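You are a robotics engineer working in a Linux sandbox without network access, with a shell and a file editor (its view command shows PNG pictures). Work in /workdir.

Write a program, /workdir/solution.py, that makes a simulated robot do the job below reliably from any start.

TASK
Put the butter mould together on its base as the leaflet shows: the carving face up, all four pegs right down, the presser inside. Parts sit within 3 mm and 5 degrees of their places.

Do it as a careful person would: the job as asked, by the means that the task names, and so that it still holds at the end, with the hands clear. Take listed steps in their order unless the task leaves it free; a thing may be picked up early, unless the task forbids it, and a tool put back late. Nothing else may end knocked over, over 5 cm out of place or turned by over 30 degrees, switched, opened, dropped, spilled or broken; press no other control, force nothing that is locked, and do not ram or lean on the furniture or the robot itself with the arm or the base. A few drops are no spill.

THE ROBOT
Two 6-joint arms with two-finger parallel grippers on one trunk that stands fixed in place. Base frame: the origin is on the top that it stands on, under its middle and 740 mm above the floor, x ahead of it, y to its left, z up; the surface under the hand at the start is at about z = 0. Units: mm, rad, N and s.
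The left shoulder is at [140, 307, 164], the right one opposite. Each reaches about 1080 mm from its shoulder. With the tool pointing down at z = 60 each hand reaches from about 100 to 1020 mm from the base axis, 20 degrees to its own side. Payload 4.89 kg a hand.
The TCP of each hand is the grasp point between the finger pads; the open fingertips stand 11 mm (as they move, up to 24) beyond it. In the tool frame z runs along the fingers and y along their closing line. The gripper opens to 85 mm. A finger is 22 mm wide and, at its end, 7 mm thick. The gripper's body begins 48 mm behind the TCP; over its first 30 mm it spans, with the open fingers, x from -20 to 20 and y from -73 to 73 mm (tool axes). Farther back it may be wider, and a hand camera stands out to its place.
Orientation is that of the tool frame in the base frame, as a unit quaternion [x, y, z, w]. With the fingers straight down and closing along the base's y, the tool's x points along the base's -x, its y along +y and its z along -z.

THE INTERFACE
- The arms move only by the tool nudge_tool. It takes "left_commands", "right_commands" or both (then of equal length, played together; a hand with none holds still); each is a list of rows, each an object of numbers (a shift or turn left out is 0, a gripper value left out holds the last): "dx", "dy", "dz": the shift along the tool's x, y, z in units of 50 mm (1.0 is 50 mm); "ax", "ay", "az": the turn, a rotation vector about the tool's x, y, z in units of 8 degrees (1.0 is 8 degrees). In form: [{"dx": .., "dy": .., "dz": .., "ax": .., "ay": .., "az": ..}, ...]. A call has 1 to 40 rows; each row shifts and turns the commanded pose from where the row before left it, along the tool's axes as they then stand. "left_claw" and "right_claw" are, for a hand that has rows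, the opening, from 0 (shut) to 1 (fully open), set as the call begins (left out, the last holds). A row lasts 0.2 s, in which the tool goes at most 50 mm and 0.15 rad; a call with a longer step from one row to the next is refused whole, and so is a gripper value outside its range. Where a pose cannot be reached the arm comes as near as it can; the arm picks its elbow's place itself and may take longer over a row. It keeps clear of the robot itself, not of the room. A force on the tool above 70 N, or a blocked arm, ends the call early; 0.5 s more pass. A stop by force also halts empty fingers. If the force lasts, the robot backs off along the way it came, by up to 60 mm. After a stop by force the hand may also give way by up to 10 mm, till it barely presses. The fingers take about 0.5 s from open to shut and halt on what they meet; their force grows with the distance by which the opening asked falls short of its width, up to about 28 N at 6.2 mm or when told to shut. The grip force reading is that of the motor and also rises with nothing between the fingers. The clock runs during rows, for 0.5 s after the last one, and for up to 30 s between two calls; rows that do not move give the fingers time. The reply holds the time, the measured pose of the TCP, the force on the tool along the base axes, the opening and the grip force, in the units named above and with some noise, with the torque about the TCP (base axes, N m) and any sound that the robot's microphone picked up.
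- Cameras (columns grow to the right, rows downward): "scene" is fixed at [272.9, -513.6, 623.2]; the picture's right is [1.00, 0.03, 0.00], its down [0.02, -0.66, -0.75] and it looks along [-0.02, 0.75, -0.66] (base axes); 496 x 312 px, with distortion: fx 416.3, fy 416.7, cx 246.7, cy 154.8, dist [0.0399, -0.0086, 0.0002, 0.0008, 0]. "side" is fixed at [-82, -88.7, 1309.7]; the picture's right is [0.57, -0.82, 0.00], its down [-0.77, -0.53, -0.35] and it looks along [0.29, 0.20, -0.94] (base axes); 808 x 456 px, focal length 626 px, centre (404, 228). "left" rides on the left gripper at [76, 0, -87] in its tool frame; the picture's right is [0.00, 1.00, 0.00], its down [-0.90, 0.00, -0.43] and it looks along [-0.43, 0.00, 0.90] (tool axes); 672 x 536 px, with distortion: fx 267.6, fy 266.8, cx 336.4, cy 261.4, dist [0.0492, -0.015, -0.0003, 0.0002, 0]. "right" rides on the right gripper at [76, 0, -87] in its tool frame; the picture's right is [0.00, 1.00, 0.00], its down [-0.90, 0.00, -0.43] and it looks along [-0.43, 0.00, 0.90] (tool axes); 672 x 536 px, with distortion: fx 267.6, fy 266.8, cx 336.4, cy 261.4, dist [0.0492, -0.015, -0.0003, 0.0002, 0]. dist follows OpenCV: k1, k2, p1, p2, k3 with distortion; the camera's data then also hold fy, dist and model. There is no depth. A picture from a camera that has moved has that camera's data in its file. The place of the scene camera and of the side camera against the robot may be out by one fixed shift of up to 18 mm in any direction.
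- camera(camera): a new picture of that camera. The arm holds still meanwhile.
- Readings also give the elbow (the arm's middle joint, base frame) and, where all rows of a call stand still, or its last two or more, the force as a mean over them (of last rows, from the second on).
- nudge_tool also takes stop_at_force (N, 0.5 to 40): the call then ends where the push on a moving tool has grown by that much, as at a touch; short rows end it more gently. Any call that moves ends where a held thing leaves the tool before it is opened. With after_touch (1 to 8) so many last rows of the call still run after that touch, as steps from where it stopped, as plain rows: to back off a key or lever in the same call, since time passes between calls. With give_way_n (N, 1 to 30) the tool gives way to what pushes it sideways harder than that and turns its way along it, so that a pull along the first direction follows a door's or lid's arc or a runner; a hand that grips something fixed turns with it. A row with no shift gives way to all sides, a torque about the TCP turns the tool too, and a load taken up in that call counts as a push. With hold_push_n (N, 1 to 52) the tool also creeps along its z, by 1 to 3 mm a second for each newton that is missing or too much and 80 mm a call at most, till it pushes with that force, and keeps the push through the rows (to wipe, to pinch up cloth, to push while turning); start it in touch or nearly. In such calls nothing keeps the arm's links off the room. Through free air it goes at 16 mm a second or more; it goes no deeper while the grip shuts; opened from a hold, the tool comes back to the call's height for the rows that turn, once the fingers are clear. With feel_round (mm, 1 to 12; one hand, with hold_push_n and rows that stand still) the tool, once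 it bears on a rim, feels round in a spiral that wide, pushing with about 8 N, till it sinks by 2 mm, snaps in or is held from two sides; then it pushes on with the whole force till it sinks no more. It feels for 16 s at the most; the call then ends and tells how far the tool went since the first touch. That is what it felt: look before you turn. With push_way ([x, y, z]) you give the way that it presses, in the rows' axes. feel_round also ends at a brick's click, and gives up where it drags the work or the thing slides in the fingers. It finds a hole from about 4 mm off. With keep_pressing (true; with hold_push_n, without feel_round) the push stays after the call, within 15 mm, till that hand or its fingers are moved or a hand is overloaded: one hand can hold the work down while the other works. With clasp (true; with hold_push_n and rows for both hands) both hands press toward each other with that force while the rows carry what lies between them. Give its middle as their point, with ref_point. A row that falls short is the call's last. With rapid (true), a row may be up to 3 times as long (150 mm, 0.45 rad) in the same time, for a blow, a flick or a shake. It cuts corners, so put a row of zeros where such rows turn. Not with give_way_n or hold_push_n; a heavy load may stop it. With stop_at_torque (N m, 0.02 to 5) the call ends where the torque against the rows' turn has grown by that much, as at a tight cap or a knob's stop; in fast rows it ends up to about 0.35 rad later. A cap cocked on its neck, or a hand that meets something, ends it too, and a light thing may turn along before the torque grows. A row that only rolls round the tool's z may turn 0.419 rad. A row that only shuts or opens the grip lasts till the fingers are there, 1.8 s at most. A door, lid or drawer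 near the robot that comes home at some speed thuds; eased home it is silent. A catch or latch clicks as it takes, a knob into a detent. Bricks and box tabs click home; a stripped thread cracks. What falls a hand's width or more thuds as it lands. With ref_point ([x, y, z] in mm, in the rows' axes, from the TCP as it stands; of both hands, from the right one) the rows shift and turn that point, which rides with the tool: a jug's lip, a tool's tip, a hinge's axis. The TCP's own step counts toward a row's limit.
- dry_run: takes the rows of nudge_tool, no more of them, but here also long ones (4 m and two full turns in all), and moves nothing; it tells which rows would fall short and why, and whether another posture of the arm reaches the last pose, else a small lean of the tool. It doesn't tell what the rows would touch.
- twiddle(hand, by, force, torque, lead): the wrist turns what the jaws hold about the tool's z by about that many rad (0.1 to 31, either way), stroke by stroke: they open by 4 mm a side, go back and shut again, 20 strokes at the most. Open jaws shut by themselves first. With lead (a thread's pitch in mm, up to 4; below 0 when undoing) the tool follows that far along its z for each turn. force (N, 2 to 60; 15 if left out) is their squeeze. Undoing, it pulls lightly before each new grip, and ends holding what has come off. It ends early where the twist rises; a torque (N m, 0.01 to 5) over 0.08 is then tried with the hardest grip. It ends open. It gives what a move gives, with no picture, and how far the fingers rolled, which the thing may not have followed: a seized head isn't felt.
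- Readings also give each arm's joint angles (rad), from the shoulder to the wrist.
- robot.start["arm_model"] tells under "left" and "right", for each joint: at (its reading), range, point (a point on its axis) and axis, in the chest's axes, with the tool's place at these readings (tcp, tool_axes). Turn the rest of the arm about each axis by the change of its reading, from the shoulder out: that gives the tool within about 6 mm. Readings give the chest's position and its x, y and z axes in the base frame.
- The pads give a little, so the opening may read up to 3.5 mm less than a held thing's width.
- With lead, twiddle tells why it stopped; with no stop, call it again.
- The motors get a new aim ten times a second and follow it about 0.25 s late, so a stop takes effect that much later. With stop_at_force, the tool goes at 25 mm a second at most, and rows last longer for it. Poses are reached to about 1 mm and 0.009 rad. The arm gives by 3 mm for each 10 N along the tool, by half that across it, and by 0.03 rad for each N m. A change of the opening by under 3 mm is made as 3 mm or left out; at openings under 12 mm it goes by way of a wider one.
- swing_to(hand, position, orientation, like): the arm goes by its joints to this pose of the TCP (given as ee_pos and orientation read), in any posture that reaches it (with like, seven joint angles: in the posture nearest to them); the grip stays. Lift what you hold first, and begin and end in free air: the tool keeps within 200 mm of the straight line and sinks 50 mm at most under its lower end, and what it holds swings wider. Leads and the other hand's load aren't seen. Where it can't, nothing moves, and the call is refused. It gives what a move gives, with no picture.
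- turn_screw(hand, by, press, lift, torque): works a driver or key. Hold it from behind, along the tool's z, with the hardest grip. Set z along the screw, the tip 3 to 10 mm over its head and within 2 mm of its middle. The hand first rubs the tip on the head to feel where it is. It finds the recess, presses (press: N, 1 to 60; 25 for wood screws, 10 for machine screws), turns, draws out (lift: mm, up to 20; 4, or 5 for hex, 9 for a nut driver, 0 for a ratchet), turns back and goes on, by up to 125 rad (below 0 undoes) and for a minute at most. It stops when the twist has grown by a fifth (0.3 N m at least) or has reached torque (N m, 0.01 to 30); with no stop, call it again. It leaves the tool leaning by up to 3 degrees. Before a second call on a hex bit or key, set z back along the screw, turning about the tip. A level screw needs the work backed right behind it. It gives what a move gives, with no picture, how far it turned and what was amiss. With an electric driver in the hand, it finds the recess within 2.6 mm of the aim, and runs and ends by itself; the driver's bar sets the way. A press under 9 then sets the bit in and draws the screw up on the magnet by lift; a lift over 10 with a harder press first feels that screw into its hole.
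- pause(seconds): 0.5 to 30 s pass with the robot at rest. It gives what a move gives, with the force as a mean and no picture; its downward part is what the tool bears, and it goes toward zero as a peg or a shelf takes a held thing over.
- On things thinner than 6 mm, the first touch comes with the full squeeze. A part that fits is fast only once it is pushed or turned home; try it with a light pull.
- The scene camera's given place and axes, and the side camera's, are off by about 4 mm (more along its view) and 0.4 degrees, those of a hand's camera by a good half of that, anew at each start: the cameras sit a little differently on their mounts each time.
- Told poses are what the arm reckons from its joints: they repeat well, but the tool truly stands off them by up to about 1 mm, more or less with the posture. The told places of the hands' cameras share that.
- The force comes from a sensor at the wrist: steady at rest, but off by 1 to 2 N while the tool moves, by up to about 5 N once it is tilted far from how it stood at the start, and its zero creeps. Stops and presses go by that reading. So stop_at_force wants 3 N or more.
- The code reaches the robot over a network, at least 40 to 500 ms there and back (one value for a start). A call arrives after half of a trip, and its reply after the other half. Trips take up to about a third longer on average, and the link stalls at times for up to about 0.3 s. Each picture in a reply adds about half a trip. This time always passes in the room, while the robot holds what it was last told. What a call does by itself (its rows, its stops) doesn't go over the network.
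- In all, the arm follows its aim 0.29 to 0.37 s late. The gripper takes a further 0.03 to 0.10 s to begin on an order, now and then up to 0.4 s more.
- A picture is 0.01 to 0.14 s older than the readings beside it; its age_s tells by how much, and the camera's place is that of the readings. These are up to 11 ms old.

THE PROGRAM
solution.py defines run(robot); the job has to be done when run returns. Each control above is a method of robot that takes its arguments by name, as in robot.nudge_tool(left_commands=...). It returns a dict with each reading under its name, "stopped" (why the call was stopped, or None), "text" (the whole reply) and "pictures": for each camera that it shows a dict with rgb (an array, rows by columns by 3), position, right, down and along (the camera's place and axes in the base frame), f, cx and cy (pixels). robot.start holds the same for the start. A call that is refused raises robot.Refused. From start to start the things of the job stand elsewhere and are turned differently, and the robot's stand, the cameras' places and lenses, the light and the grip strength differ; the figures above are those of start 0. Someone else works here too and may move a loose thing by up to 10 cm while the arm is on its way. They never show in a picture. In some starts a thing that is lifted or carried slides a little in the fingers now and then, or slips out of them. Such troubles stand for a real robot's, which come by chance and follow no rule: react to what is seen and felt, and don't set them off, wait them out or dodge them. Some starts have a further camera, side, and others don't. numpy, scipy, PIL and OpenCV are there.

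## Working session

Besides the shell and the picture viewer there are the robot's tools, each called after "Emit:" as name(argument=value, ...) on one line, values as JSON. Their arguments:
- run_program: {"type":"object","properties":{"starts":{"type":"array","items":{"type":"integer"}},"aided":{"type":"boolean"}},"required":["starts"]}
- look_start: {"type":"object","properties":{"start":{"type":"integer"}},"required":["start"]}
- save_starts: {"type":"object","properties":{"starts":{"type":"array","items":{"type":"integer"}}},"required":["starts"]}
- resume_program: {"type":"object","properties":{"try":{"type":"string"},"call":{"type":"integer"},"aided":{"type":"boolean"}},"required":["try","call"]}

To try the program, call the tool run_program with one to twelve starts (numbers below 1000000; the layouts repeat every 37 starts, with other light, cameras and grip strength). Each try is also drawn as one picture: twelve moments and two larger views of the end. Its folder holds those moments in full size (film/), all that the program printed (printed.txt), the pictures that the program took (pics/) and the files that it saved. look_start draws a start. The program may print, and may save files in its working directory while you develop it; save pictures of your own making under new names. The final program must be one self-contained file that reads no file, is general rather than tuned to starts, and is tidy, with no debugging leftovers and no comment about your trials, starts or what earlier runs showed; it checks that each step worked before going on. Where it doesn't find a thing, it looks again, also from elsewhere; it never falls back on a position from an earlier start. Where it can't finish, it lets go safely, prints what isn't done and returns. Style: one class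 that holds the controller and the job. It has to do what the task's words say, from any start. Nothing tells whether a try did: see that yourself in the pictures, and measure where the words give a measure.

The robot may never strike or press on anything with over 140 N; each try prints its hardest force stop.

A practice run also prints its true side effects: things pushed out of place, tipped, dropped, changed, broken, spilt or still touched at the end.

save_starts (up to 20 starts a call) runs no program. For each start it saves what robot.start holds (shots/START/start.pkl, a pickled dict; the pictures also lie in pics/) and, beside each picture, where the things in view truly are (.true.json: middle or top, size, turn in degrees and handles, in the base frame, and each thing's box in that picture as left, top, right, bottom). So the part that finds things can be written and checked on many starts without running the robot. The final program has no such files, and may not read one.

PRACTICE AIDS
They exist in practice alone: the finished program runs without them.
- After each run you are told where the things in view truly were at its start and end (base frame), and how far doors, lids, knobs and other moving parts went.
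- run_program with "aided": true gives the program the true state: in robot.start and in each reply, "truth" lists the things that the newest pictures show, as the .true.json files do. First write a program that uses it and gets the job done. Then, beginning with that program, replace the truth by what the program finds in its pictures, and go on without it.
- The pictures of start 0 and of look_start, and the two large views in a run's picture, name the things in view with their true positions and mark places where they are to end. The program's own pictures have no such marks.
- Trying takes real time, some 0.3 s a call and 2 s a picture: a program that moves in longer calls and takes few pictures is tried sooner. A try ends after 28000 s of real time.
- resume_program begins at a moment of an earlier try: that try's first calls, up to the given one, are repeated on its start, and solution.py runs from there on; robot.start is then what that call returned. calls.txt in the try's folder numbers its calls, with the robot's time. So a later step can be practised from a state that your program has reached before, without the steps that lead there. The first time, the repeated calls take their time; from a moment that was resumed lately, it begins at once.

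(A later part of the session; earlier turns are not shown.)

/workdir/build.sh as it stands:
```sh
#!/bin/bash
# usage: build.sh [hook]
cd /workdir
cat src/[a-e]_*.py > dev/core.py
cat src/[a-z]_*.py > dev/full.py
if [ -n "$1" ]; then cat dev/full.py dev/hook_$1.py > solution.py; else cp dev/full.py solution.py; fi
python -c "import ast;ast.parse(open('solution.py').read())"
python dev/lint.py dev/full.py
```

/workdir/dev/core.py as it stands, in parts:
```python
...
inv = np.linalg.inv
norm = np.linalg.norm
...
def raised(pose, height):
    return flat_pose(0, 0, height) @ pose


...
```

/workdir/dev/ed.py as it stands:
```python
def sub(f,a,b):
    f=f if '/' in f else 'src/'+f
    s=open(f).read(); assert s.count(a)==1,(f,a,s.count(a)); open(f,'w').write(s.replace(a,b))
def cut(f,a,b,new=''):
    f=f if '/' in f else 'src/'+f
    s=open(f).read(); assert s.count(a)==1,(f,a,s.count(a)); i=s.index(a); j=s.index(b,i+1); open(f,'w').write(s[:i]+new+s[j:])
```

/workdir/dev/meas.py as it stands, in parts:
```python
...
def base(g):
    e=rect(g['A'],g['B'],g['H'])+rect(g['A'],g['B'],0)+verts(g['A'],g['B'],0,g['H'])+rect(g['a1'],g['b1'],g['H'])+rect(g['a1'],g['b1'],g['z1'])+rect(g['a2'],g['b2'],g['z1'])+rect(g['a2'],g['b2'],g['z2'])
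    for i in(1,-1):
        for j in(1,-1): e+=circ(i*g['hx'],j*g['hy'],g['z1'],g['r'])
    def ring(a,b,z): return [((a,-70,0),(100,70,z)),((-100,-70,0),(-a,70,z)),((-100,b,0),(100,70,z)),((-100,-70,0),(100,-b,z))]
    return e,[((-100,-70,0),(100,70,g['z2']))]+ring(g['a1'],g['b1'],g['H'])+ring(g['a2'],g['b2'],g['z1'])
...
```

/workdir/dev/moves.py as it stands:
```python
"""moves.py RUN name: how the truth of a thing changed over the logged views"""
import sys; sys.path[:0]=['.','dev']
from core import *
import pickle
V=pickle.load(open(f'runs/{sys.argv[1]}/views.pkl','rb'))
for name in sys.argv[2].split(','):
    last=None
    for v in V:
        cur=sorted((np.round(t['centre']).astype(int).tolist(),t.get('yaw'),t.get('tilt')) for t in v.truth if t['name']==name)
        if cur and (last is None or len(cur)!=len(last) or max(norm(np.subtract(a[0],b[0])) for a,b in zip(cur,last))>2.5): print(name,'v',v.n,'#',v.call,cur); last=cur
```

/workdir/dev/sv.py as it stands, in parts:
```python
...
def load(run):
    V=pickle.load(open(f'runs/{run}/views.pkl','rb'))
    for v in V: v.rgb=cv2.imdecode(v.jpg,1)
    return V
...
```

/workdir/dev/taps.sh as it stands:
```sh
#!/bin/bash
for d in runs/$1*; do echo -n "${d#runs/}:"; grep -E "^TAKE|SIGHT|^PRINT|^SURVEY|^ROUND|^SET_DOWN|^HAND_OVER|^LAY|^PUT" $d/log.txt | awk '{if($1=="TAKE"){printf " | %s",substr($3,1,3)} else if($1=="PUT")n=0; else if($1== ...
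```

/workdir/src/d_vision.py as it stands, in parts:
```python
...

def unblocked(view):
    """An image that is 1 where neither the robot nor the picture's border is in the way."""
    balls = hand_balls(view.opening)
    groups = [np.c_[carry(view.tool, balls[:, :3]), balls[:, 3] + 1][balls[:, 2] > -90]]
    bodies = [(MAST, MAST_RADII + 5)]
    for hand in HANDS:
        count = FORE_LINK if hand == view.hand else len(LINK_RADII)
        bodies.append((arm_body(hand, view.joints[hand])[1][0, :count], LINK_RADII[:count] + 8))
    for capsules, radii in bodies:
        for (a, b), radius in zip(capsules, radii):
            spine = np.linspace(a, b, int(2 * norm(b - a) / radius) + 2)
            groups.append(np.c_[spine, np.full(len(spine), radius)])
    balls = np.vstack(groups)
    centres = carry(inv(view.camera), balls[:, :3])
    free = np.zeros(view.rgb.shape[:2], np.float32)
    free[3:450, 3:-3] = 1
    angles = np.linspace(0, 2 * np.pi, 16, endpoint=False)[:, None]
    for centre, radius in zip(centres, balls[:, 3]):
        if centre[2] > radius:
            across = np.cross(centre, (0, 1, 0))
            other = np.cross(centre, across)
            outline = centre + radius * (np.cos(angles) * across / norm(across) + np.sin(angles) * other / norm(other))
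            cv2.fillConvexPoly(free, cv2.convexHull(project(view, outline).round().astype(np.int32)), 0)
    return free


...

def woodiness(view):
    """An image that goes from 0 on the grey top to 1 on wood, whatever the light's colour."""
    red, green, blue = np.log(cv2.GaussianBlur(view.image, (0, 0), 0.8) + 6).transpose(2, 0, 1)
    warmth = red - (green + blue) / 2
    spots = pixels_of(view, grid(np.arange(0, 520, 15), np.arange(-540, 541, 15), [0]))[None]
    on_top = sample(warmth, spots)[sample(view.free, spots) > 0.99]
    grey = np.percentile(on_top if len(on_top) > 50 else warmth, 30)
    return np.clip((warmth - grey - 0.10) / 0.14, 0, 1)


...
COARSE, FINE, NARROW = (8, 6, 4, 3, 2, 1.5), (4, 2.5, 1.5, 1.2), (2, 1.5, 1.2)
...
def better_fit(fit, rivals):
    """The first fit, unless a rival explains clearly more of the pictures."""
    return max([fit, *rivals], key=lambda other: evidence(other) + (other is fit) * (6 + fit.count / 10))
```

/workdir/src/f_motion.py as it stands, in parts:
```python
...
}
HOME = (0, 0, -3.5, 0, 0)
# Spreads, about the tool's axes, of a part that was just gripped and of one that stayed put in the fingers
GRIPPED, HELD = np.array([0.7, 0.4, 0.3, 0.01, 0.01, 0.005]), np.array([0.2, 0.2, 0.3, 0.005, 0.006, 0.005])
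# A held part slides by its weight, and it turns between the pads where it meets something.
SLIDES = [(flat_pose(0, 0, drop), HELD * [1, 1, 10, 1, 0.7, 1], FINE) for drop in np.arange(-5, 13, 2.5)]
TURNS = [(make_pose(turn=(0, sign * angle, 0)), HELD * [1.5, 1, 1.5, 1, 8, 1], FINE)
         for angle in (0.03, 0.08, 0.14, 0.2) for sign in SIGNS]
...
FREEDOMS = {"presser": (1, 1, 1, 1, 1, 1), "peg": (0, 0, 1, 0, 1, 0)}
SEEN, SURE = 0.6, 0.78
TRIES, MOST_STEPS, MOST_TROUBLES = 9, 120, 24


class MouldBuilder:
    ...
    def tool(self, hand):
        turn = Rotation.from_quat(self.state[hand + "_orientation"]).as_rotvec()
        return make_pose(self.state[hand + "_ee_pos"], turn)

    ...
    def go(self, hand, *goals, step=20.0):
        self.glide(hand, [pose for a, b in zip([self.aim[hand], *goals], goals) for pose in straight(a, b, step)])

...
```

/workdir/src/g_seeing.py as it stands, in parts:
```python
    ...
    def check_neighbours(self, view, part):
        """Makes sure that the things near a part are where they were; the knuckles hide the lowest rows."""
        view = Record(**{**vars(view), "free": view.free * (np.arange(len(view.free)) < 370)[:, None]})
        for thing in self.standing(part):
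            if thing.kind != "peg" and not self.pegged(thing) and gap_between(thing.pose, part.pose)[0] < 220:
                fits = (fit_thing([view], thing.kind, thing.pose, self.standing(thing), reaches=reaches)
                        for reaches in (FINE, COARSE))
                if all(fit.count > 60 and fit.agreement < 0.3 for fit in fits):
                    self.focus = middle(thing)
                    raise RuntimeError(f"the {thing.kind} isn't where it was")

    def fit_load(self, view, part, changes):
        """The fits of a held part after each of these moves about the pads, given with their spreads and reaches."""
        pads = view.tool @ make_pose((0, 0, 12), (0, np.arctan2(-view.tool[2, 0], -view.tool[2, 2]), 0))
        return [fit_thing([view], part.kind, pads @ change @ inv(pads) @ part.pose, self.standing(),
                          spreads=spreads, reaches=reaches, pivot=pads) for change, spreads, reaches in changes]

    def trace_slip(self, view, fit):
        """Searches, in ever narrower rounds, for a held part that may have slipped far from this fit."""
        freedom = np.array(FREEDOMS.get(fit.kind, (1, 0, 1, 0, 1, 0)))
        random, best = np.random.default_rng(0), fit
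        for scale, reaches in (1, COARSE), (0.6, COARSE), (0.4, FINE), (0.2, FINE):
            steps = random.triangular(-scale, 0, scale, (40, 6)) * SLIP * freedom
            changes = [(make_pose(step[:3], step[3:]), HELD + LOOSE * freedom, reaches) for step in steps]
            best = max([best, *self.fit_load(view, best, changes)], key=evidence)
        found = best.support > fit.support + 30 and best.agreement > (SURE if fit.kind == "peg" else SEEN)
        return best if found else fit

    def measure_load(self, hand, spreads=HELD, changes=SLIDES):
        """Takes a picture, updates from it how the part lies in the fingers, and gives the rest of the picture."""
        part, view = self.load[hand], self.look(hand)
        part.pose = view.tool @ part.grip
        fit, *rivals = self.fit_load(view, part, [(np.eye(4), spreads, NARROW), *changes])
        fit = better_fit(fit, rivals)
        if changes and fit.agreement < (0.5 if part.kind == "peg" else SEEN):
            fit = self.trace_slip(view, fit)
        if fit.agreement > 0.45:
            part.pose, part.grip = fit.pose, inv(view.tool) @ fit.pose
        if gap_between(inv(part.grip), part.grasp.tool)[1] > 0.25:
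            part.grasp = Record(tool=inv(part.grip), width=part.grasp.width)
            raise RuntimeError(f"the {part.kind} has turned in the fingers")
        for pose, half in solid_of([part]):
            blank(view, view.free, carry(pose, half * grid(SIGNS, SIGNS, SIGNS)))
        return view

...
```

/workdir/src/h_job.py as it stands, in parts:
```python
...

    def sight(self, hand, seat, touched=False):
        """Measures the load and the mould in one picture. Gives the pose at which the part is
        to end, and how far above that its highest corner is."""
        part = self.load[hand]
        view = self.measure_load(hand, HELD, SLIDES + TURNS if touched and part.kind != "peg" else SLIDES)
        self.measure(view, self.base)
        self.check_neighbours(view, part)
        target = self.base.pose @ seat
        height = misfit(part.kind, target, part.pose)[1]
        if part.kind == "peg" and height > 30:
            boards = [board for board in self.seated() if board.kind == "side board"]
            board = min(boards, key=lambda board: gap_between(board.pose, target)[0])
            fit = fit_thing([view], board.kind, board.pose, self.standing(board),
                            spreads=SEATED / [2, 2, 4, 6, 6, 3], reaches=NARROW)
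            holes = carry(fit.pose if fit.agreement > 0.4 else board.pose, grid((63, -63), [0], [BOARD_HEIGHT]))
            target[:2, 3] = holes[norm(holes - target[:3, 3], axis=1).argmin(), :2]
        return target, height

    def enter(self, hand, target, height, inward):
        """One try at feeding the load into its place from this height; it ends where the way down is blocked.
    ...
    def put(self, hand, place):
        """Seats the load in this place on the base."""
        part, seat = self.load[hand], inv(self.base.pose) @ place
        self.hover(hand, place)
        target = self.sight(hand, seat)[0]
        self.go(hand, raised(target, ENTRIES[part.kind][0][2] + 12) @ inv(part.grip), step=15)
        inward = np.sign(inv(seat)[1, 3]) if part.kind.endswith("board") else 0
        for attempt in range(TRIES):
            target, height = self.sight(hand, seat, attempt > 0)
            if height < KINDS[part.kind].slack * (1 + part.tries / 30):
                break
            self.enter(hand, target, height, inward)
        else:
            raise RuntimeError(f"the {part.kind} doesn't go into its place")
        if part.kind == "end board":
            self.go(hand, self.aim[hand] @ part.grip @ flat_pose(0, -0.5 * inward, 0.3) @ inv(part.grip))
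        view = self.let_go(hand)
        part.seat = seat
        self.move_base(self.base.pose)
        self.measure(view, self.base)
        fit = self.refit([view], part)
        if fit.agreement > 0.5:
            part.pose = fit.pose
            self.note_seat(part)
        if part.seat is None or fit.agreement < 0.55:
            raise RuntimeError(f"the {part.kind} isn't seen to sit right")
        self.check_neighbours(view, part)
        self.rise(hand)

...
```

```bash
cd /workdir && awk '/^TAKE .* presser/,/^REVIEW/' runs/038_start102/log.txt | grep -v " base a\| plate a\|peg block" | cut -c1-170; python dev/sv.py 038_start102 79 80 81 82 -z 186,130,486,440,2.2
```

```text
TAKE right presser w32 c0.0 tilt0
TRAVEL right
  #264 t536.0 r rows32  pos [ 319.8 -326.4  142.6] F [-0.1 -0.4  0. ] w 22.6 g 0 
  #265 t537.8 r rows4 {'right_c': 0.49} pos [ 319.8 -326.4  142.6] F [ 0.  -0.3 -0.2] w 41.7 g 0 
  #266 look v76
    fit v76 presser a0.72 n178 at [ 319.41 -326.84   -1.53] step [ 0.43  0.54 -0.88  0.1  -0.08  0.05]
  #267 t539.8 r rows4  pos [ 319.7 -326.3  118.7] F [ 0.1 -0.3  0.2] w 41.7 g 0 
  #268 look v77
    fit v77 presser a0.76 n177 at [ 319.46 -326.78   -2.15] step [ 0.02 -0.07 -0.63  0.07 -0.02  0.17]
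  #269 t541.3 r rows3  pos [ 319.6 -326.5  111.4] F [ 0.  -0.1  0.4] w 41.7 g 0 
  #270 t544.7 r rows13 {'stop_at': 5.0} pos [ 320.2 -326.6   81.6] F [-0.3  0.   0.1] w 41.7 g 0 
  #271 t546.5 r rows4 {'right_c': 0.0} pos [ 320.1 -326.6   81.7] F [-0.5 -0.3  0.2] w 31.6 g 42 
  #272 look v78
    fit v78 presser a0.74 n124 at [ 319.55 -327.2    -1.78] step [-0.7   0.34  0.09  0.12  0.55 -0.03]
  #273 t550.1 r rows13  pos [ 319.9 -326.9  203.5] F [-0.3 -0.2 -1.2] w 31.6 g 41 
PUT right
TRAVEL right
  #274 t558.7 l rows39  pos [229.3 403.2 697.5] F [-0.5  1.1  0.3] w 22.2 g 0 
  #275 t562.7 r rows16  pos [203.   52.7 203.9] F [-0.2 -0.6 -0.9] w 31.6 g 42 
  #276 look v79
    fit v79 presser a0.79 n111 at [204.06  52.74 120.29] step [-0.4  -0.16  0.12 -0.1   0.25  0.03]
    SIGHT presser h 90.0 [ 0.49  1.98 89.13  0.25  0.8  -0.22]
  #277 t564.6 r rows4  pos [203.1  54.8 181.6] F [-0.3 -0.3 -0.5] w 31.6 g 41 
  #278 look v80
    fit v80 presser a0.73 n111 at [202.57  54.81  98.08] step [-0.03 -0.08  0.07 -0.05  0.02 -0.04]
    RIVAL presser a0.73->0.79 n113 [ 0.42 -0.04 -3.32 -0.   -0.24 -0.1 ]
    SIGHT presser h 64.2 [ 1.56 -0.56 63.73 -0.31 -0.39  0.11]
  #279 t568.4 r rows14 {'stop_at': 5.0} pos [203.4  47.7 171.6] F [-0.9 -0.7 -0.6] w 31.6 g 42 
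  #280 t570.8 r rows8 {'stop_at': 5.0} pos [202.7  48.  164.2] F [ 0.1 -0.6 -0.8] w 31.6 g 41 
  #281 t572.4 r rows4 {'stop_at': 5.0} pos [202.1  45.3 164.1] F [-0.3 -1.  -0.6] w 31.6 g 42 
  #282 t580.0 r rows34 {'stop_at': 5.0} pos [204.2  54.  160.2] F [ 0.2 -0.7 -0.7] w 31.6 g 42 
  #283 t581.9 r rows6 {'stop_at': 5.0} pos [203.4  54.4 155.1] F [ 0.1 -0.8 -0.8] w 31.6 g 42 
  #284 look v81
    fit v81 presser a0.73 n97 at [202.46  53.97  68.24] step [ 0.43  0.16  0.19  0.13 -0.25 -0.18]
    RIVAL presser a0.73->0.82 n93 [-0.39 -0.31  3.17 -0.24  0.25  0.12]
    SIGHT presser h 40.8 [ 0.95 -0.14 40.57 -0.02 -0.2   0.09]
  #285 t583.9 r rows4 {'stop_at': 5.0} pos [203.5  54.9 151.6] F [ 0.5 -0.2 -0.7] w 31.6 g 42 
  #286 t588.3 r rows17 {'stop_at': 5.0} pos [204.3  54.7 113.4] F [ 0.  -0.3  1.1] w 31.6 g 42 in row 17 (right hand): the force on the tool changed by as mu
  #287 look v82
    fit v82 presser a0.52 n83 at [204.    55.46  29.99] step [-0.01  0.04  0.09 -0.03  0.03  0.11]
    RIVAL presser a0.52->0.59 n90 [-4.87  0.18  0.28  0.1   3.97 -0.01]
    TRACE presser a0.59->0.59 n90 [ 0. -0.  0. -0. -0. -0.]
    SIGHT presser h 3.5 [-5.21 -0.56 -0.55 -0.2   4.2   0.19]
  #288 t594.4 r rows16 {'stop_at': 5.0} pos [205.1  55.  151.4] F [ 0.9 -0.2 -1.2] w 31.6 g 42 
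  #289 t598.7 r rows17 {'stop_at': 5.0} pos [204.9  55.6 113.3] F [ 0.4 -0.3  0.5] w 31.6 g 42 in row 17 (right hand): the force on the tool changed by as mu
  #290 look v83
    fit v83 presser a0.61 n80 at [203.63  55.15  30.03] step [ 0.02 -0.12  0.11 -0.1   0.02  0.11]
    RIVAL presser a0.61->0.68 n88 [ 0.03 -0.05 -4.32 -0.   -0.04 -0.19]
    SIGHT presser h -5.0 [-0.23 -0.84 -5.1  -0.09  0.06 -0.18]
  #291 t600.7 r rows4 {'right_c': 0.46} pos [204.9  55.6 113.3] F [ 0.3 -0.4 -0.1] w 39.4 g 0 
  #292 t602.6 r rows6  pos [207.2  55.7 149.2] F [ 0.2 -0.5 -0.4] w 39.4 g 0 
  #293 look v84
    fit v84 presser a0.79 n136 at [204.36  55.63  28.84] step [-0.93 -0.9  -2.11 -0.35  1.47  0.12]
    SEAT presser [ 1.4  -0.55  1.51] True
REVIEW
```

View /workdir/a.jpg

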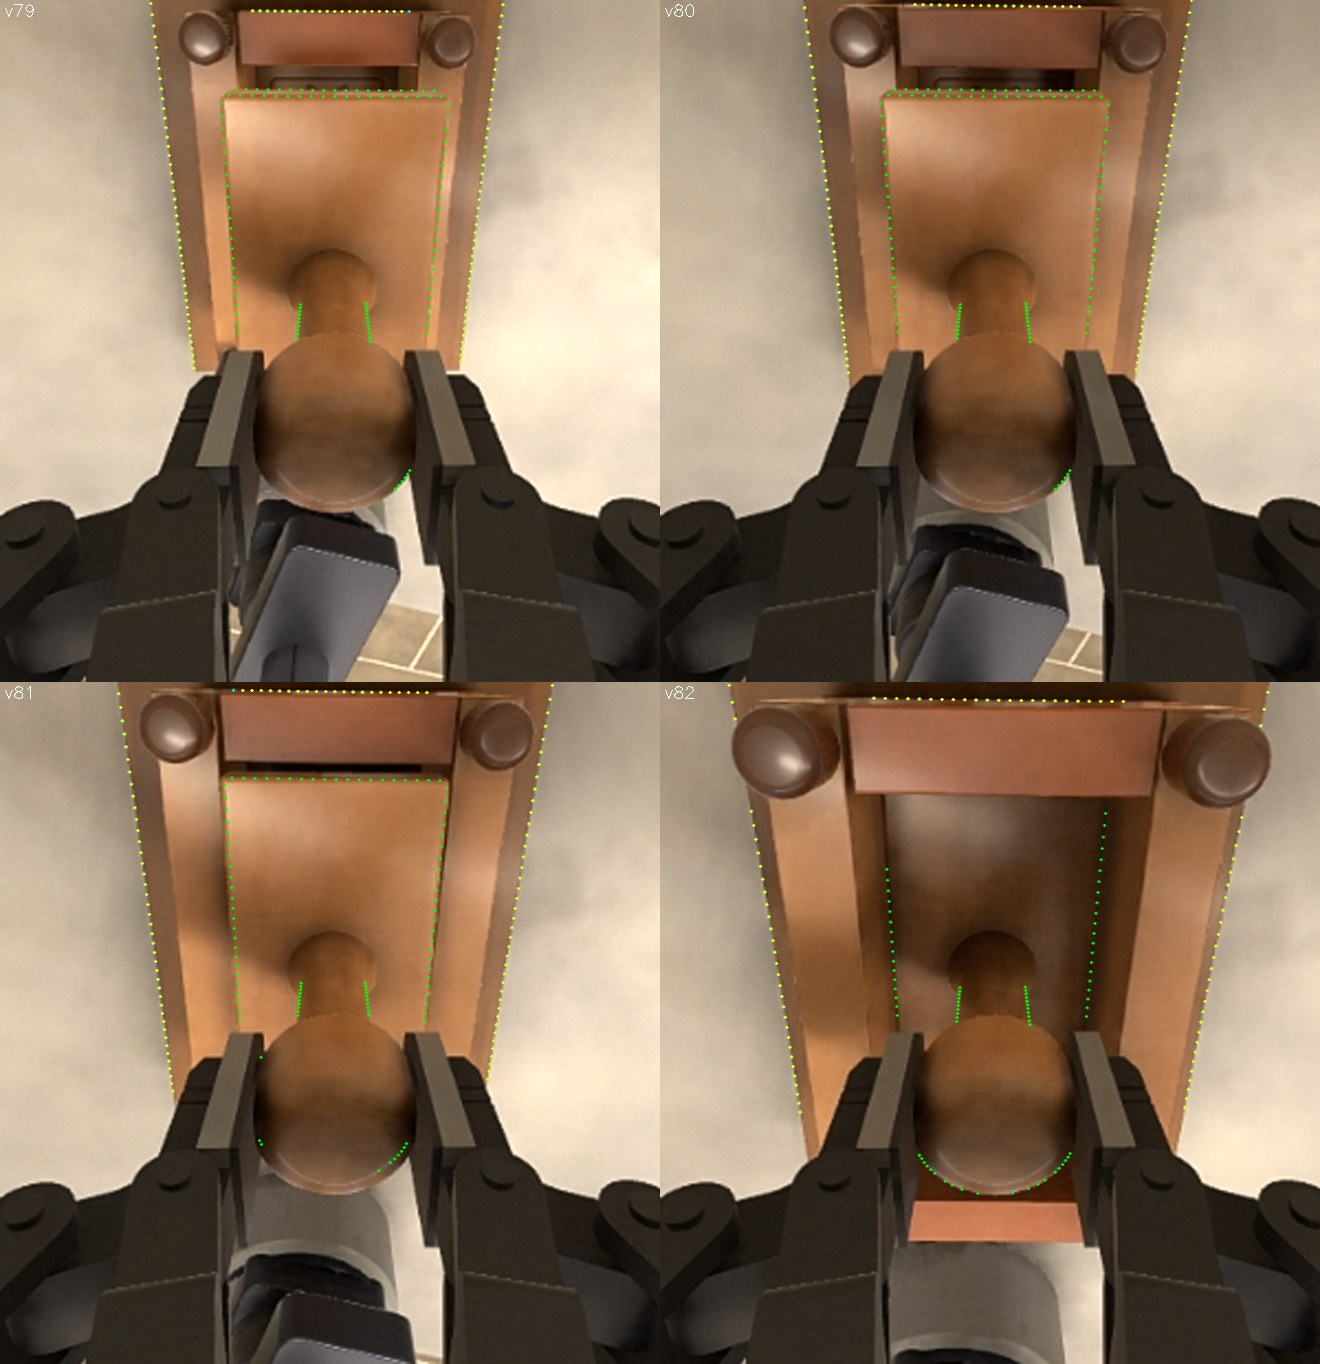

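```bash
cd /workdir && python - <<'E'
import sys; sys.path[:0]=['dev']
from ed import *
sub('src/d_vision.py','''def unblocked(view):
    """An image that is 1 where neither the robot nor the picture's border is in the way."""
''','''def unblocked(view, distance=np.inf):
    """An image that is 1 where neither the picture's border nor the robot, up to this distance, is in the way."""
''')
sub('src/d_vision.py','''        if centre[2] > radius:
''','''        if centre[2] > radius > norm(centre) - distance:
''')
sub('src/d_vision.py','''def woodiness(view):''','''def masked(view, free):
    return Record(**{**vars(view), "free": free})


def woodiness(view):''')
sub('src/g_seeing.py','''        view = Record(**{**vars(view), "free": view.free * (np.arange(len(view.free)) < 370)[:, None]})
''','''        view = masked(view, view.free * (np.arange(len(view.free)) < 370)[:, None])
''')
sub('src/g_seeing.py','''        found = best.support > fit.support + 30 and best.agreement > (SURE if fit.kind == "peg" else SEEN)
''','''        gain = 12 if best.agreement > 0.85 and best.count > 100 else 30
        found = best.support > fit.support + gain and best.agreement > (SURE if fit.kind == "peg" else SEEN)
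''')
sub('src/g_seeing.py','''        fit, *rivals = self.fit_load(view, part, [(np.eye(4), spreads, NARROW), *changes])
        fit = better_fit(fit, rivals)
        if changes and fit.agreement < (0.5 if part.kind == "peg" else SEEN):
            fit = self.trace_slip(view, fit)
''','''        near = masked(view, unblocked(view, 190))
        fit, *rivals = self.fit_load(near, part, [(np.eye(4), spreads, NARROW), *changes])
        fit = better_fit(fit, rivals)
        if changes and fit.agreement < DOUBTS[part.kind]:
            fit = self.trace_slip(near, fit)
''')
sub('src/f_motion.py','''SEEN, SURE = 0.6, 0.78
''','''SEEN, SURE = 0.6, 0.78
# The agreement under which a held part may have slipped
DOUBTS = {"plate": SURE, "end board": SEEN, "side board": SURE, "peg": 0.5, "presser": SEEN}
''')
sub('src/f_motion.py','''HOME = (0, 0, -3.5, 0, 0)
''','''HOME = (0, 0, -3.5, 0, 0)
# The heights above their seats under which the mould holds these parts upright
GUIDED = {"peg": 60, "presser": 30}
''')
sub('src/h_job.py','''        view = self.measure_load(hand, HELD, SLIDES + TURNS if touched and part.kind != "peg" else SLIDES)
''','''        view = self.measure_load(hand, HELD, SLIDES + TURNS if touched and not self.guided(hand, seat) else SLIDES)
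''')
sub('src/h_job.py','''    def sight(self, hand, seat, touched=False):''','''    def guided(self, hand, seat):
        """Whether the load is so far in that it can't turn any more."""
        part = self.load[hand]
        return (inv(self.base.pose @ seat) @ self.tool(hand) @ part.grip)[2, 3] < GUIDED.get(part.kind, -np.inf)

    def sight(self, hand, seat, touched=False):''')
sub('src/h_job.py','''            self.enter(hand, target, height, inward)
        else:''','''            self.enter(hand, target, height, inward)
            if part.kind == "peg" and not self.guided(hand, seat):
                # It stands on the rim of its hole and is lifted till its tip can be seen.
                self.go(hand, raised(self.aim[hand], 17))
        else:''')
E
./build.sh log; grep -h "SIGHT peg" runs/03[0-9]_*/log.txt | awk '{h=int($4/2)*2; c[h]++} END{for(k in c) print k,c[k]}' | sort -n | tr '\n' ';'
```

```text
0 81;2 1;14 8;44 4;50 1;52 1;62 2;64 7;66 12;68 2;74 2;78 31;80 51;82 1;84 1;106 3;108 34;110 47;112 1;114 1;122 1;
```

Emit:
run_program(starts=[104,107,109,111,112,113,114,115], aided=true)

```text
start 104: the program ran to its end; ended at 663 s after 301 calls; force stops 0; side effects: none; picture: runs/039_start104/film.png
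truly, at the start (base frame, mm): mould base middle [275.0, 129.0, 13.0], turned 11.0 degrees; carved plate middle [39.0, 209.0, 7.0], turned -6.0 degrees; end board middle [159.0, -12.0, 28.0], turned -159.0 degrees; side board middle [338.0, 342.0, 28.0], turned 58.0 degrees; end board middle [66.0, -93.0, 28.0], turned 106.0 degrees; side board middle [447.0, 356.0, 28.0], turned 92.0 degrees; corner peg middle [286.0, -32.0, 49.0], turned -63.0 degrees; corner peg middle [308.0, -77.0, 49.0], turned -63.0 degrees; corner peg middle [331.0, -122.0, 49.0], turned -63.0 degrees; corner peg middle [353.0, -166.0, 49.0], turned -63.0 degrees; butter presser middle [221.0, -272.0, 42.0], turned 153.0 degrees; leaflet middle [568.0, -19.0, 133.0], turned -86.0 degrees; buttermilk basin middle [600.0, -360.0, 43.0], turned -90.0 degrees; chicory canister middle [640.0, -680.0, 67.0], turned -82.0 degrees; peg block middle [319.0, -99.0, 18.0], turned -63.0 degrees
truly, at the end (base frame, mm): mould base middle [275.0, 129.0, 13.0], turned 11.0 degrees; carved plate middle [275.0, 129.0, 25.0], turned 11.0 degrees; end board middle [213.0, 117.0, 50.0], turned -79.0 degrees; side board middle [268.0, 167.0, 50.0], turned 11.0 degrees; end board middle [337.0, 141.0, 50.0], turned 101.0 degrees; side board middle [282.0, 91.0, 50.0], turned 11.0 degrees; corner peg middle [220.0, 80.0, 53.0], turned -78.0 degrees; corner peg middle [330.0, 178.0, 53.0], turned -79.0 degrees; corner peg middle [344.0, 103.0, 53.0], turned -108.0 degrees; corner peg middle [206.0, 155.0, 53.0], turned -79.0 degrees; butter presser middle [276.0, 128.0, 74.0], turned -169.0 degrees
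The mould is put together.

start 107: the program ran to its end; ended at 857 s after 326 calls; force stops 0; side effects: none; picture: runs/039_start107/film.png
truly, at the start (base frame, mm): mould base middle [383.0, 198.0, 13.0], turned 147.0 degrees; carved plate middle [195.0, 416.0, 7.0], turned -169.0 degrees; end board middle [238.0, -28.0, 28.0], turned 167.0 degrees; side board middle [461.0, 443.0, 28.0], turned -77.0 degrees; end board middle [496.0, -92.0, 28.0], turned 80.0 degrees; side board middle [172.0, 108.0, 28.0], turned 60.0 degrees; corner peg middle [411.0, 18.0, 49.0], turned -98.0 degrees; corner peg middle [404.0, -31.0, 49.0], turned -98.0 degrees; corner peg middle [398.0, -81.0, 49.0], turned -98.0 degrees; corner peg middle [391.0, -130.0, 49.0], turned -98.0 degrees; butter presser middle [112.0, -105.0, 42.0], turned -38.0 degrees; buttermilk basin middle [650.0, -310.0, 43.0], turned -90.0 degrees; peg block middle [401.0, -56.0, 18.0], turned -98.0 degrees; leaflet middle [656.0, 188.0, 133.0], turned -92.0 degrees
truly, at the end (base frame, mm): mould base middle [383.0, 197.0, 13.0], turned 147.0 degrees; carved plate middle [383.0, 197.0, 25.0], turned -33.0 degrees; end board middle [435.0, 163.0, 50.0], turned -124.0 degrees; side board middle [404.0, 229.0, 50.0], turned -33.0 degrees; end board middle [329.0, 232.0, 50.0], turned 56.0 degrees; side board middle [361.0, 166.0, 50.0], turned 147.0 degrees; corner peg middle [414.0, 131.0, 53.0], turned -34.0 degrees; corner peg middle [456.0, 194.0, 53.0], turned 56.0 degrees; corner peg middle [308.0, 200.0, 53.0], turned -34.0 degrees; corner peg middle [351.0, 263.0, 53.0], turned 146.0 degrees; butter presser middle [382.0, 199.0, 74.0], turned 147.0 degrees
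the plate has turned in the fingers
The mould is put together.

start 109: the program ran to its end; ended at 845 s after 365 calls; force stops 0; side effects: none; picture: runs/039_start109/film.png
truly, at the start (base frame, mm): mould base middle [282.0, 107.0, 13.0], turned -126.0 degrees; carved plate middle [153.0, 313.0, 7.0], turned -176.0 degrees; end board middle [119.0, -70.0, 28.0], turned 74.0 degrees; side board middle [295.0, 318.0, 28.0], turned 99.0 degrees; end board middle [419.0, -116.0, 28.0], turned -83.0 degrees; side board middle [536.0, 277.0, 28.0], turned 10.0 degrees; corner peg middle [339.0, -65.0, 49.0], turned -91.0 degrees; corner peg middle [338.0, -115.0, 49.0], turned -91.0 degrees; corner peg middle [336.0, -165.0, 49.0], turned -91.0 degrees; corner peg middle [335.0, -215.0, 49.0], turned -91.0 degrees; butter presser middle [216.0, -345.0, 42.0], turned -56.0 degrees; leaflet middle [636.0, -7.0, 133.0], turned -94.0 degrees; buttermilk basin middle [650.0, -410.0, 43.0], turned -90.0 degrees; peg block middle [337.0, -140.0, 18.0], turned -91.0 degrees; chicory canister middle [690.0, -730.0, 67.0], turned -82.0 degrees
truly, at the end (base frame, mm): mould base middle [282.0, 106.0, 13.0], turned -126.0 degrees; carved plate middle [281.0, 106.0, 25.0], turned 54.0 degrees; end board middle [245.0, 55.0, 50.0], turned 144.0 degrees; side board middle [251.0, 129.0, 50.0], turned 54.0 degrees; end board middle [319.0, 158.0, 50.0], turned -36.0 degrees; side board middle [314.0, 84.0, 50.0], turned 54.0 degrees; corner peg middle [276.0, 33.0, 53.0], turned 134.0 degrees; corner peg middle [214.0, 78.0, 53.0], turned -69.0 degrees; corner peg middle [288.0, 180.0, 53.0], turned -115.0 degrees; corner peg middle [350.0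, 136.0, 53.0], turned -115.0 degrees; butter presser middle [281.0, 106.0, 74.0], turned 54.0 degrees
the plate has turned in the fingers
the end board slipped out of the right hand
The mould is put together.

start 111: the program ran to its end; ended at 666 s after 305 calls; force stops 0; side effects: none; picture: runs/039_start111/film.png
truly, at the start (base frame, mm): mould base middle [276.0, 218.0, 13.0], turned 13.0 degrees; carved plate middle [19.0, 102.0, 7.0], turned 5.0 degrees; end board middle [140.0, 54.0, 28.0], turned 22.0 degrees; side board middle [276.0, 403.0, 28.0], turned -58.0 degrees; end board middle [115.0, 245.0, 28.0], turned -55.0 degrees; side board middle [414.0, 447.0, 28.0], turned 93.0 degrees; corner peg middle [334.0, 76.0, 49.0], turned -67.0 degrees; corner peg middle [353.0, 30.0, 49.0], turned -67.0 degrees; corner peg middle [373.0, -16.0, 49.0], turned -67.0 degrees; corner peg middle [392.0, -62.0, 49.0], turned -67.0 degrees; butter presser middle [164.0, -69.0, 42.0], turned 32.0 degrees; leaflet middle [549.0, 130.0, 133.0], turned -90.0 degrees; butter paddle middle [430.0, 624.0, 7.0], turned 93.0 degrees; peg block middle [363.0, 7.0, 18.0], turned -67.0 degrees; butter paddle middle [430.0, 738.0, 7.0], turned 86.0 degrees; buttermilk basin middle [550.0, -310.0, 43.0], turned -90.0 degrees
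truly, at the end (base frame, mm): mould base middle [276.0, 220.0, 13.0], turned 13.0 degrees; carved plate middle [276.0, 219.0, 25.0], turned 13.0 degrees; end board middle [337.0, 234.0, 50.0], turned 103.0 degrees; side board middle [267.0, 257.0, 50.0], turned 14.0 degrees; end board middle [214.0, 205.0, 50.0], turned -77.0 degrees; side board middle [284.0, 182.0, 50.0], turned 13.0 degrees; corner peg middle [223.0, 168.0, 53.0], turned -77.0 degrees; corner peg middle [329.0, 271.0, 53.0], turned 43.0 degrees; corner peg middle [206.0, 242.0, 53.0], turned -17.0 degrees; corner peg middle [346.0, 197.0, 53.0], turned 13.0 degrees; butter presser middle [276.0, 221.0, 74.0], turned 13.0 degrees
The mould is put together.

start 112: the program ran to its end; ended at 551 s after 177 calls; force stops 0; side effects: none; picture: runs/039_start112/film.png
truly, at the start (base frame, mm): mould base middle [348.0, 104.0, 13.0], turned 87.0 degrees; carved plate middle [115.0, 219.0, 7.0], turned -165.0 degrees; end board middle [120.0, 28.0, 28.0], turned 129.0 degrees; side board middle [251.0, 386.0, 28.0], turned -149.0 degrees; end board middle [13.0, -127.0, 28.0], turned 176.0 degrees; side board middle [409.0, 311.0, 28.0], turned 6.0 degrees; corner peg middle [343.0, -76.0, 49.0], turned -77.0 degrees; corner peg middle [355.0, -125.0, 49.0], turned -77.0 degrees; corner peg middle [367.0, -173.0, 49.0], turned -77.0 degrees; corner peg middle [378.0, -222.0, 49.0], turned -77.0 degrees; butter presser middle [324.0, -356.0, 42.0], turned 79.0 degrees; leaflet middle [611.0, 50.0, 133.0], turned -90.0 degrees; buttermilk basin middle [600.0, -410.0, 43.0], turned -90.0 degrees; peg block middle [361.0, -149.0, 18.0], turned -77.0 degrees; chicory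 canister middle [640.0, -730.0, 67.0], turned -82.0 degrees
truly, at the end (base frame, mm): mould base middle [349.0, 104.0, 13.0], turned 88.0 degrees; carved plate middle [349.0, 105.0, 25.0], turned 88.0 degrees; end board middle [41.0, 65.0, 8.0], turned -36.0 degrees; side board middle [251.0, 386.0, 28.0], turned -149.0 degrees; end board middle [347.0, 41.0, 50.0], turned 177.0 degrees; side board middle [409.0, 311.0, 28.0], turned 6.0 degrees; corner peg middle [343.0, -76.0, 49.0], turned -77.0 degrees; corner peg middle [355.0, -125.0, 49.0], turned -77.0 degrees; corner peg middle [367.0, -173.0, 49.0], turned -77.0 degrees; corner peg middle [378.0, -222.0, 49.0], turned -77.0 degrees; butter presser middle [324.0, -356.0, 42.0], turned 79.0 degrees
the end board slipped out of the right hand
the end board can't be reached
the end board can't be reached
the end board can't be reached
the end board can't be reached
the end board can't be reached
the end board can't be reached
Not in place: end board, side board, peg, presser

start 113: the program ran to its end; ended at 964 s after 388 calls; force stops 0; side effects: none; picture: runs/039_start113/film.png
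truly, at the start (base frame, mm): mould base middle [164.0, 2.0, 13.0], turned -101.0 degrees; carved plate middle [92.0, 287.0, 7.0], turned 170.0 degrees; end board middle [316.0, -2.0, 28.0], turned 147.0 degrees; side board middle [370.0, 94.0, 28.0], turned -170.0 degrees; end board middle [414.0, -166.0, 28.0], turned 96.0 degrees; side board middle [317.0, 238.0, 28.0], turned -115.0 degrees; corner peg middle [358.0, -129.0, 49.0], turned -95.0 degrees; corner peg middle [354.0, -178.0, 49.0], turned -95.0 degrees; corner peg middle [350.0, -228.0, 49.0], turned -95.0 degrees; corner peg middle [346.0, -278.0, 49.0], turned -95.0 degrees; butter presser middle [85.0, -247.0, 42.0], turned 13.0 degrees; leaflet middle [592.0, 44.0, 133.0], turned -92.0 degrees; peg block middle [352.0, -203.0, 18.0], turned -95.0 degrees; buttermilk basin middle [600.0, -460.0, 43.0], turned -90.0 degrees
truly, at the end (base frame, mm): mould base middle [164.0, 2.0, 13.0], turned -101.0 degrees; carved plate middle [164.0, 3.0, 25.0], turned -101.0 degrees; end board middle [175.0, 64.0, 50.0], turned 169.0 degrees; side board middle [201.0, -4.0, 50.0], turned -101.0 degrees; end board middle [152.0, -59.0, 50.0], turned -11.0 degrees; side board middle [126.0, 10.0, 50.0], turned -101.0 degrees; corner peg middle [115.0, -52.0, 53.0], turned -160.0 degrees; corner peg middle [139.0, 72.0, 53.0], turned -150.0 degrees; corner peg middle [189.0, -66.0, 53.0], turned -11.0 degrees; corner peg middle [213.0, 57.0, 53.0], turned 49.0 degrees; butter presser middle [164.0, 3.0, 74.0], turned -101.0 degrees
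the plate slipped out of the right hand
the peg isn't seen to sit right
the peg isn't seen to sit right
the presser slipped out of the left hand
the right arm was stopped on its way
The mould is put together.

start 114: the program ran to its end; ended at 621 s after 301 calls; force stops 0; side effects: none; picture: runs/039_start114/film.png
truly, at the start (base frame, mm): mould base middle [378.0, 166.0, 13.0], turned 168.0 degrees; carved plate middle [285.0, 429.0, 7.0], turned -131.0 degrees; end board middle [307.0, 4.0, 28.0], turned 122.0 degrees; side board middle [170.0, 241.0, 28.0], turned 151.0 degrees; end board middle [356.0, -105.0, 28.0], turned -79.0 degrees; side board middle [454.0, 345.0, 28.0], turned -36.0 degrees; corner peg middle [457.0, 27.0, 49.0], turned -78.0 degrees; corner peg middle [467.0, -22.0, 49.0], turned -78.0 degrees; corner peg middle [478.0, -70.0, 49.0], turned -78.0 degrees; corner peg middle [489.0, -119.0, 49.0], turned -78.0 degrees; butter presser middle [210.0, -165.0, 42.0], turned -38.0 degrees; leaflet middle [644.0, 251.0, 133.0], turned -90.0 degrees; buttermilk basin middle [650.0, -310.0, 43.0], turned -90.0 degrees; peg block middle [473.0, -46.0, 18.0], turned -78.0 degrees
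truly, at the end (base frame, mm): mould base middle [380.0, 168.0, 13.0], turned 168.0 degrees; carved plate middle [380.0, 169.0, 25.0], turned 168.0 degrees; end board middle [442.0, 156.0, 50.0], turned 77.0 degrees; side board middle [372.0, 132.0, 50.0], turned 167.0 degrees; end board middle [318.0, 182.0, 50.0], turned -102.0 degrees; side board middle [387.0, 206.0, 50.0], turned 168.0 degrees; corner peg middle [310.0, 145.0, 53.0], turned -12.0 degrees; corner peg middle [433.0, 118.0, 53.0], turned -12.0 degrees; corner peg middle [326.0, 219.0, 53.0], turned -83.0 degrees; corner peg middle [449.0, 192.0, 53.0], turned 78.0 degrees; butter presser middle [380.0, 168.0, 74.0], turned 167.0 degrees
The mould is put together.

start 115: the program ran to its end; ended at 1209 s after 447 calls; force stops 0; side effects: none; picture: runs/039_start115/film.png
truly, at the start (base frame, mm): mould base middle [316.0, 160.0, 13.0], turned -168.0 degrees; carved plate middle [43.0, 245.0, 7.0], turned 63.0 degrees; end board middle [115.0, 101.0, 28.0], turned 35.0 degrees; side board middle [298.0, 333.0, 28.0], turned 118.0 degrees; end board middle [268.0, -26.0, 28.0], turned 73.0 degrees; side board middle [322.0, 465.0, 28.0], turned 176.0 degrees; corner peg middle [408.0, 10.0, 49.0], turned -97.0 degrees; corner peg middle [402.0, -40.0, 49.0], turned -97.0 degrees; corner peg middle [396.0, -89.0, 49.0], turned -97.0 degrees; corner peg middle [391.0, -139.0, 49.0], turned -97.0 degrees; butter presser middle [86.0, -115.0, 42.0], turned 4.0 degrees; leaflet middle [581.0, 127.0, 133.0], turned -89.0 degrees; buttermilk basin middle [600.0, -310.0, 43.0], turned -90.0 degrees; peg block middle [399.0, -65.0, 18.0], turned -97.0 degrees
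truly, at the end (base frame, mm): mould base middle [317.0, 162.0, 13.0], turned -168.0 degrees; carved plate middle [317.0, 163.0, 25.0], turned 12.0 degrees; end board middle [255.0, 150.0, 50.0], turned -79.0 degrees; side board middle [309.0, 199.0, 50.0], turned -169.0 degrees; end board middle [378.0, 175.0, 50.0], turned 101.0 degrees; side board middle [323.0, 125.0, 50.0], turned 11.0 degrees; corner peg middle [262.0, 113.0, 53.0], turned -79.0 degrees; corner peg middle [385.0, 138.0, 53.0], turned 102.0 degrees; corner peg middle [371.0, 212.0, 53.0], turned 101.0 degrees; corner peg middle [248.0, 187.0, 53.0], turned -18.0 degrees; butter presser middle [317.0, 162.0, 74.0], turned 12.0 degrees
the left arm finds no way
the plate isn't where it was
the end board slipped out of the left hand
the end board has turned in the fingers
the end board isn't seen to sit right
The mould is put together.
```

```bash
cd /workdir; bash dev/taps.sh 039; grep -n -B22 -m1 "PRINT the end board slipped" runs/039_start112/log.txt | cut -c1-190; python dev/moves.py 039_start112 "end board" | cut -c1-200
```

```text
039_start104: SURVEY | pla 0.1 | end 0.3 | end -0.0 | sid -0.2 | sid 0.4 | peg -0.4 | peg -0.6 | peg 0.2 | peg -0.5 | pre 38.3 -0.2 ROUND [ The mould is put together.]
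039_start107: SURVEY | pla [ the plate has turned in the fingers] ROUND HAND_OVER 0.2 | end -0.1 | end 0.9 | sid 0.2 | sid 0.3 | peg 0.8 | peg 0.6 | peg 0.3 | peg -0.8 | pre 37.0 -0.1 ROUND [ The mould is put together.]
039_start109: SURVEY | pla [ the plate has turned in the fingers] ROUND SET_DOWN | pla 0.3 | end [ the end board slipped out of the right hand] ROUND | end 0.3 | end 0.4 | sid -0.1 | sid 0.5 | peg 1.0 | peg 1.3 | peg 0.9 | peg 0.2 | pre 40.2 5.7 4.9 4.5 -1.2 ROUND [ The mould is put together.]
039_start111: SURVEY | pla 0.4 | end 0.5 | end 0.5 | sid 0.1 | sid 1.2 | peg -1.5 | peg -0.3 | peg 0.7 | peg 1.0 | pre 36.8 0.6 ROUND [ The mould is put together.]
039_start112: SURVEY | pla 0.2 | end [ the end board slipped out of the right hand] ROUND | end 0.6 [ the end board can't be reached] ROUND [ the end board can't be reached] ROUND [ the end board can't be reached] ROUND [ the end board can't be reached] ROUND [ the end board can't be reached] ROUND [ the end board can't be reached] [ Not in place: end board, side board, peg, presser]
039_start113: SURVEY | pla [ the plate slipped out of the right hand] ROUND | pla 0.9 | end -0.1 | end 1.6 | sid -0.0 | sid 0.4 | peg -0.2 [ the peg isn't seen to sit right] ROUND | peg 1.1 [ the peg isn't seen to sit right] ROUND | peg 0.9 | peg -1.1 | pre [ the presser slipped out of the left hand] ROUND [ the right arm was stopped on its way] SURVEY | pre 36.4 0.1 ROUND [ The mould is put together.]
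039_start114: SURVEY | pla 0.4 | end 0.8 | end 0.8 | sid -0.2 | sid 0.9 | peg 0.0 | peg 0.0 | peg 1.5 | peg -0.3 | pre 37.1 -0.3 ROUND [ The mould is put together.]
039_start115: SURVEY | pla [ the left arm finds no way] ROUND | pla [ the plate isn't where it was] ROUND SURVEY ROUND | pla 0.3 | end -0.2 | end [ the end board slipped out of the left hand] ROUND | end [ the end board has turned in the fingers] ROUND 2.2 [ the end board isn't seen to sit right] ROUND | end 0.2 | sid 0.2 | sid 0.6 | peg 0.4 | peg 0.4 | peg 0.7 | peg 1.5 | pre 36.5 -0.0 ROUND [ The mould is put together.]
112-  #55 t146.4 r rows6  pos [348.7 104.4 137.8] F [ 0.4 -0.1 -0.2] w 65.5 g 0 
113-FETCH end board
114-TAKE right end board w16 c3.0 tilt15
115-TRAVEL right
116-  #56 t149.5 r rows11  pos [138.6   6.8 144.5] F [ 0.9 -0.4  0.1] w 65.5 g 0 
117-  #57 t151.2 r rows4 {'right_c': 0.31} pos [138.6   6.9 144.5] F [ 1.  -0.3  0.1] w 25.5 g 0 
118-  #58 look v19
119-    fit v19 end board a0.95 n185 at [  12.06 -127.31    0.07] step [-1.82 -0.92 -0.7   0.07  0.1   0.34]
120-    fit v19 end board a0.93 n148 at [120.1   27.58  -0.53] step [ 0.11  1.   -0.08  0.02 -0.04 -0.04]
121-  #59 t153.3 r rows5  pos [138.    5.7  90.6] F [ 0.1 -0.6  0.5] w 25.5 g 0 
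122-  #60 look v20
123-    fit v20 end board a0.90 n148 at [120.05  27.82  -0.53] step [ 0.21 -0.12 -0.01  0.03 -0.07 -0.  ]
124-  #61 t154.9 r rows3  pos [136.9   6.6  84.8] F [ 0.5 -0.5  0.8] w 25.5 g 0 
125-  #62 t158.1 r rows12 {'stop_at': 5.0} pos [133.   13.   55.9] F [ 0.5 -0.4  1. ] w 25.5 g 0 
126-  #63 t159.8 r rows4 {'right_c': 0.0} pos [133.   12.9  55.9] F [ 0.5 -0.7  1.1] w 16.1 g 37 
127-  #64 look v21
128-    fit v21 end board a0.88 n115 at [120.38  28.33  -0.47] step [ 0.15  0.18  0.05  0.27  0.18 -0.1 ]
129-  #65 t163.5 r rows13  pos [133.3  13.5 177.1] F [ 0.4 -0.7 -0.5] w 16.1 g 38 
130-PUT right
131-TRAVEL right
132-  #66 t165.2 r rows28  pos [152.8  -0.9 183.2] F [ 0.2 -0.1  1. ] w 0.0 g 31 in row 5 (right hand): the held thing left the tool; the comma
133-      TEXT heard: thud
134:PRINT the end board slipped out of the right hand
end board v 0 # 6 [([13, -127, 28], 176.0, 0), ([120, 28, 28], 129.0, 0)]
end board v 22 # 68 [([13, -127, 28], 176.0, 0), ([41, 65, 8], -36.0, 90)]
end board v 30 # 89 [([41, 65, 8], -36.0, 90), ([347, 40, 148], 177.0, 0)]
end board v 31 # 91 [([41, 65, 8], -36.0, 90), ([346, 40, 76], 177.0, 0)]
end board v 32 # 99 [([41, 65, 8], -36.0, 90), ([346, 41, 50], 177.0, 0)]
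```

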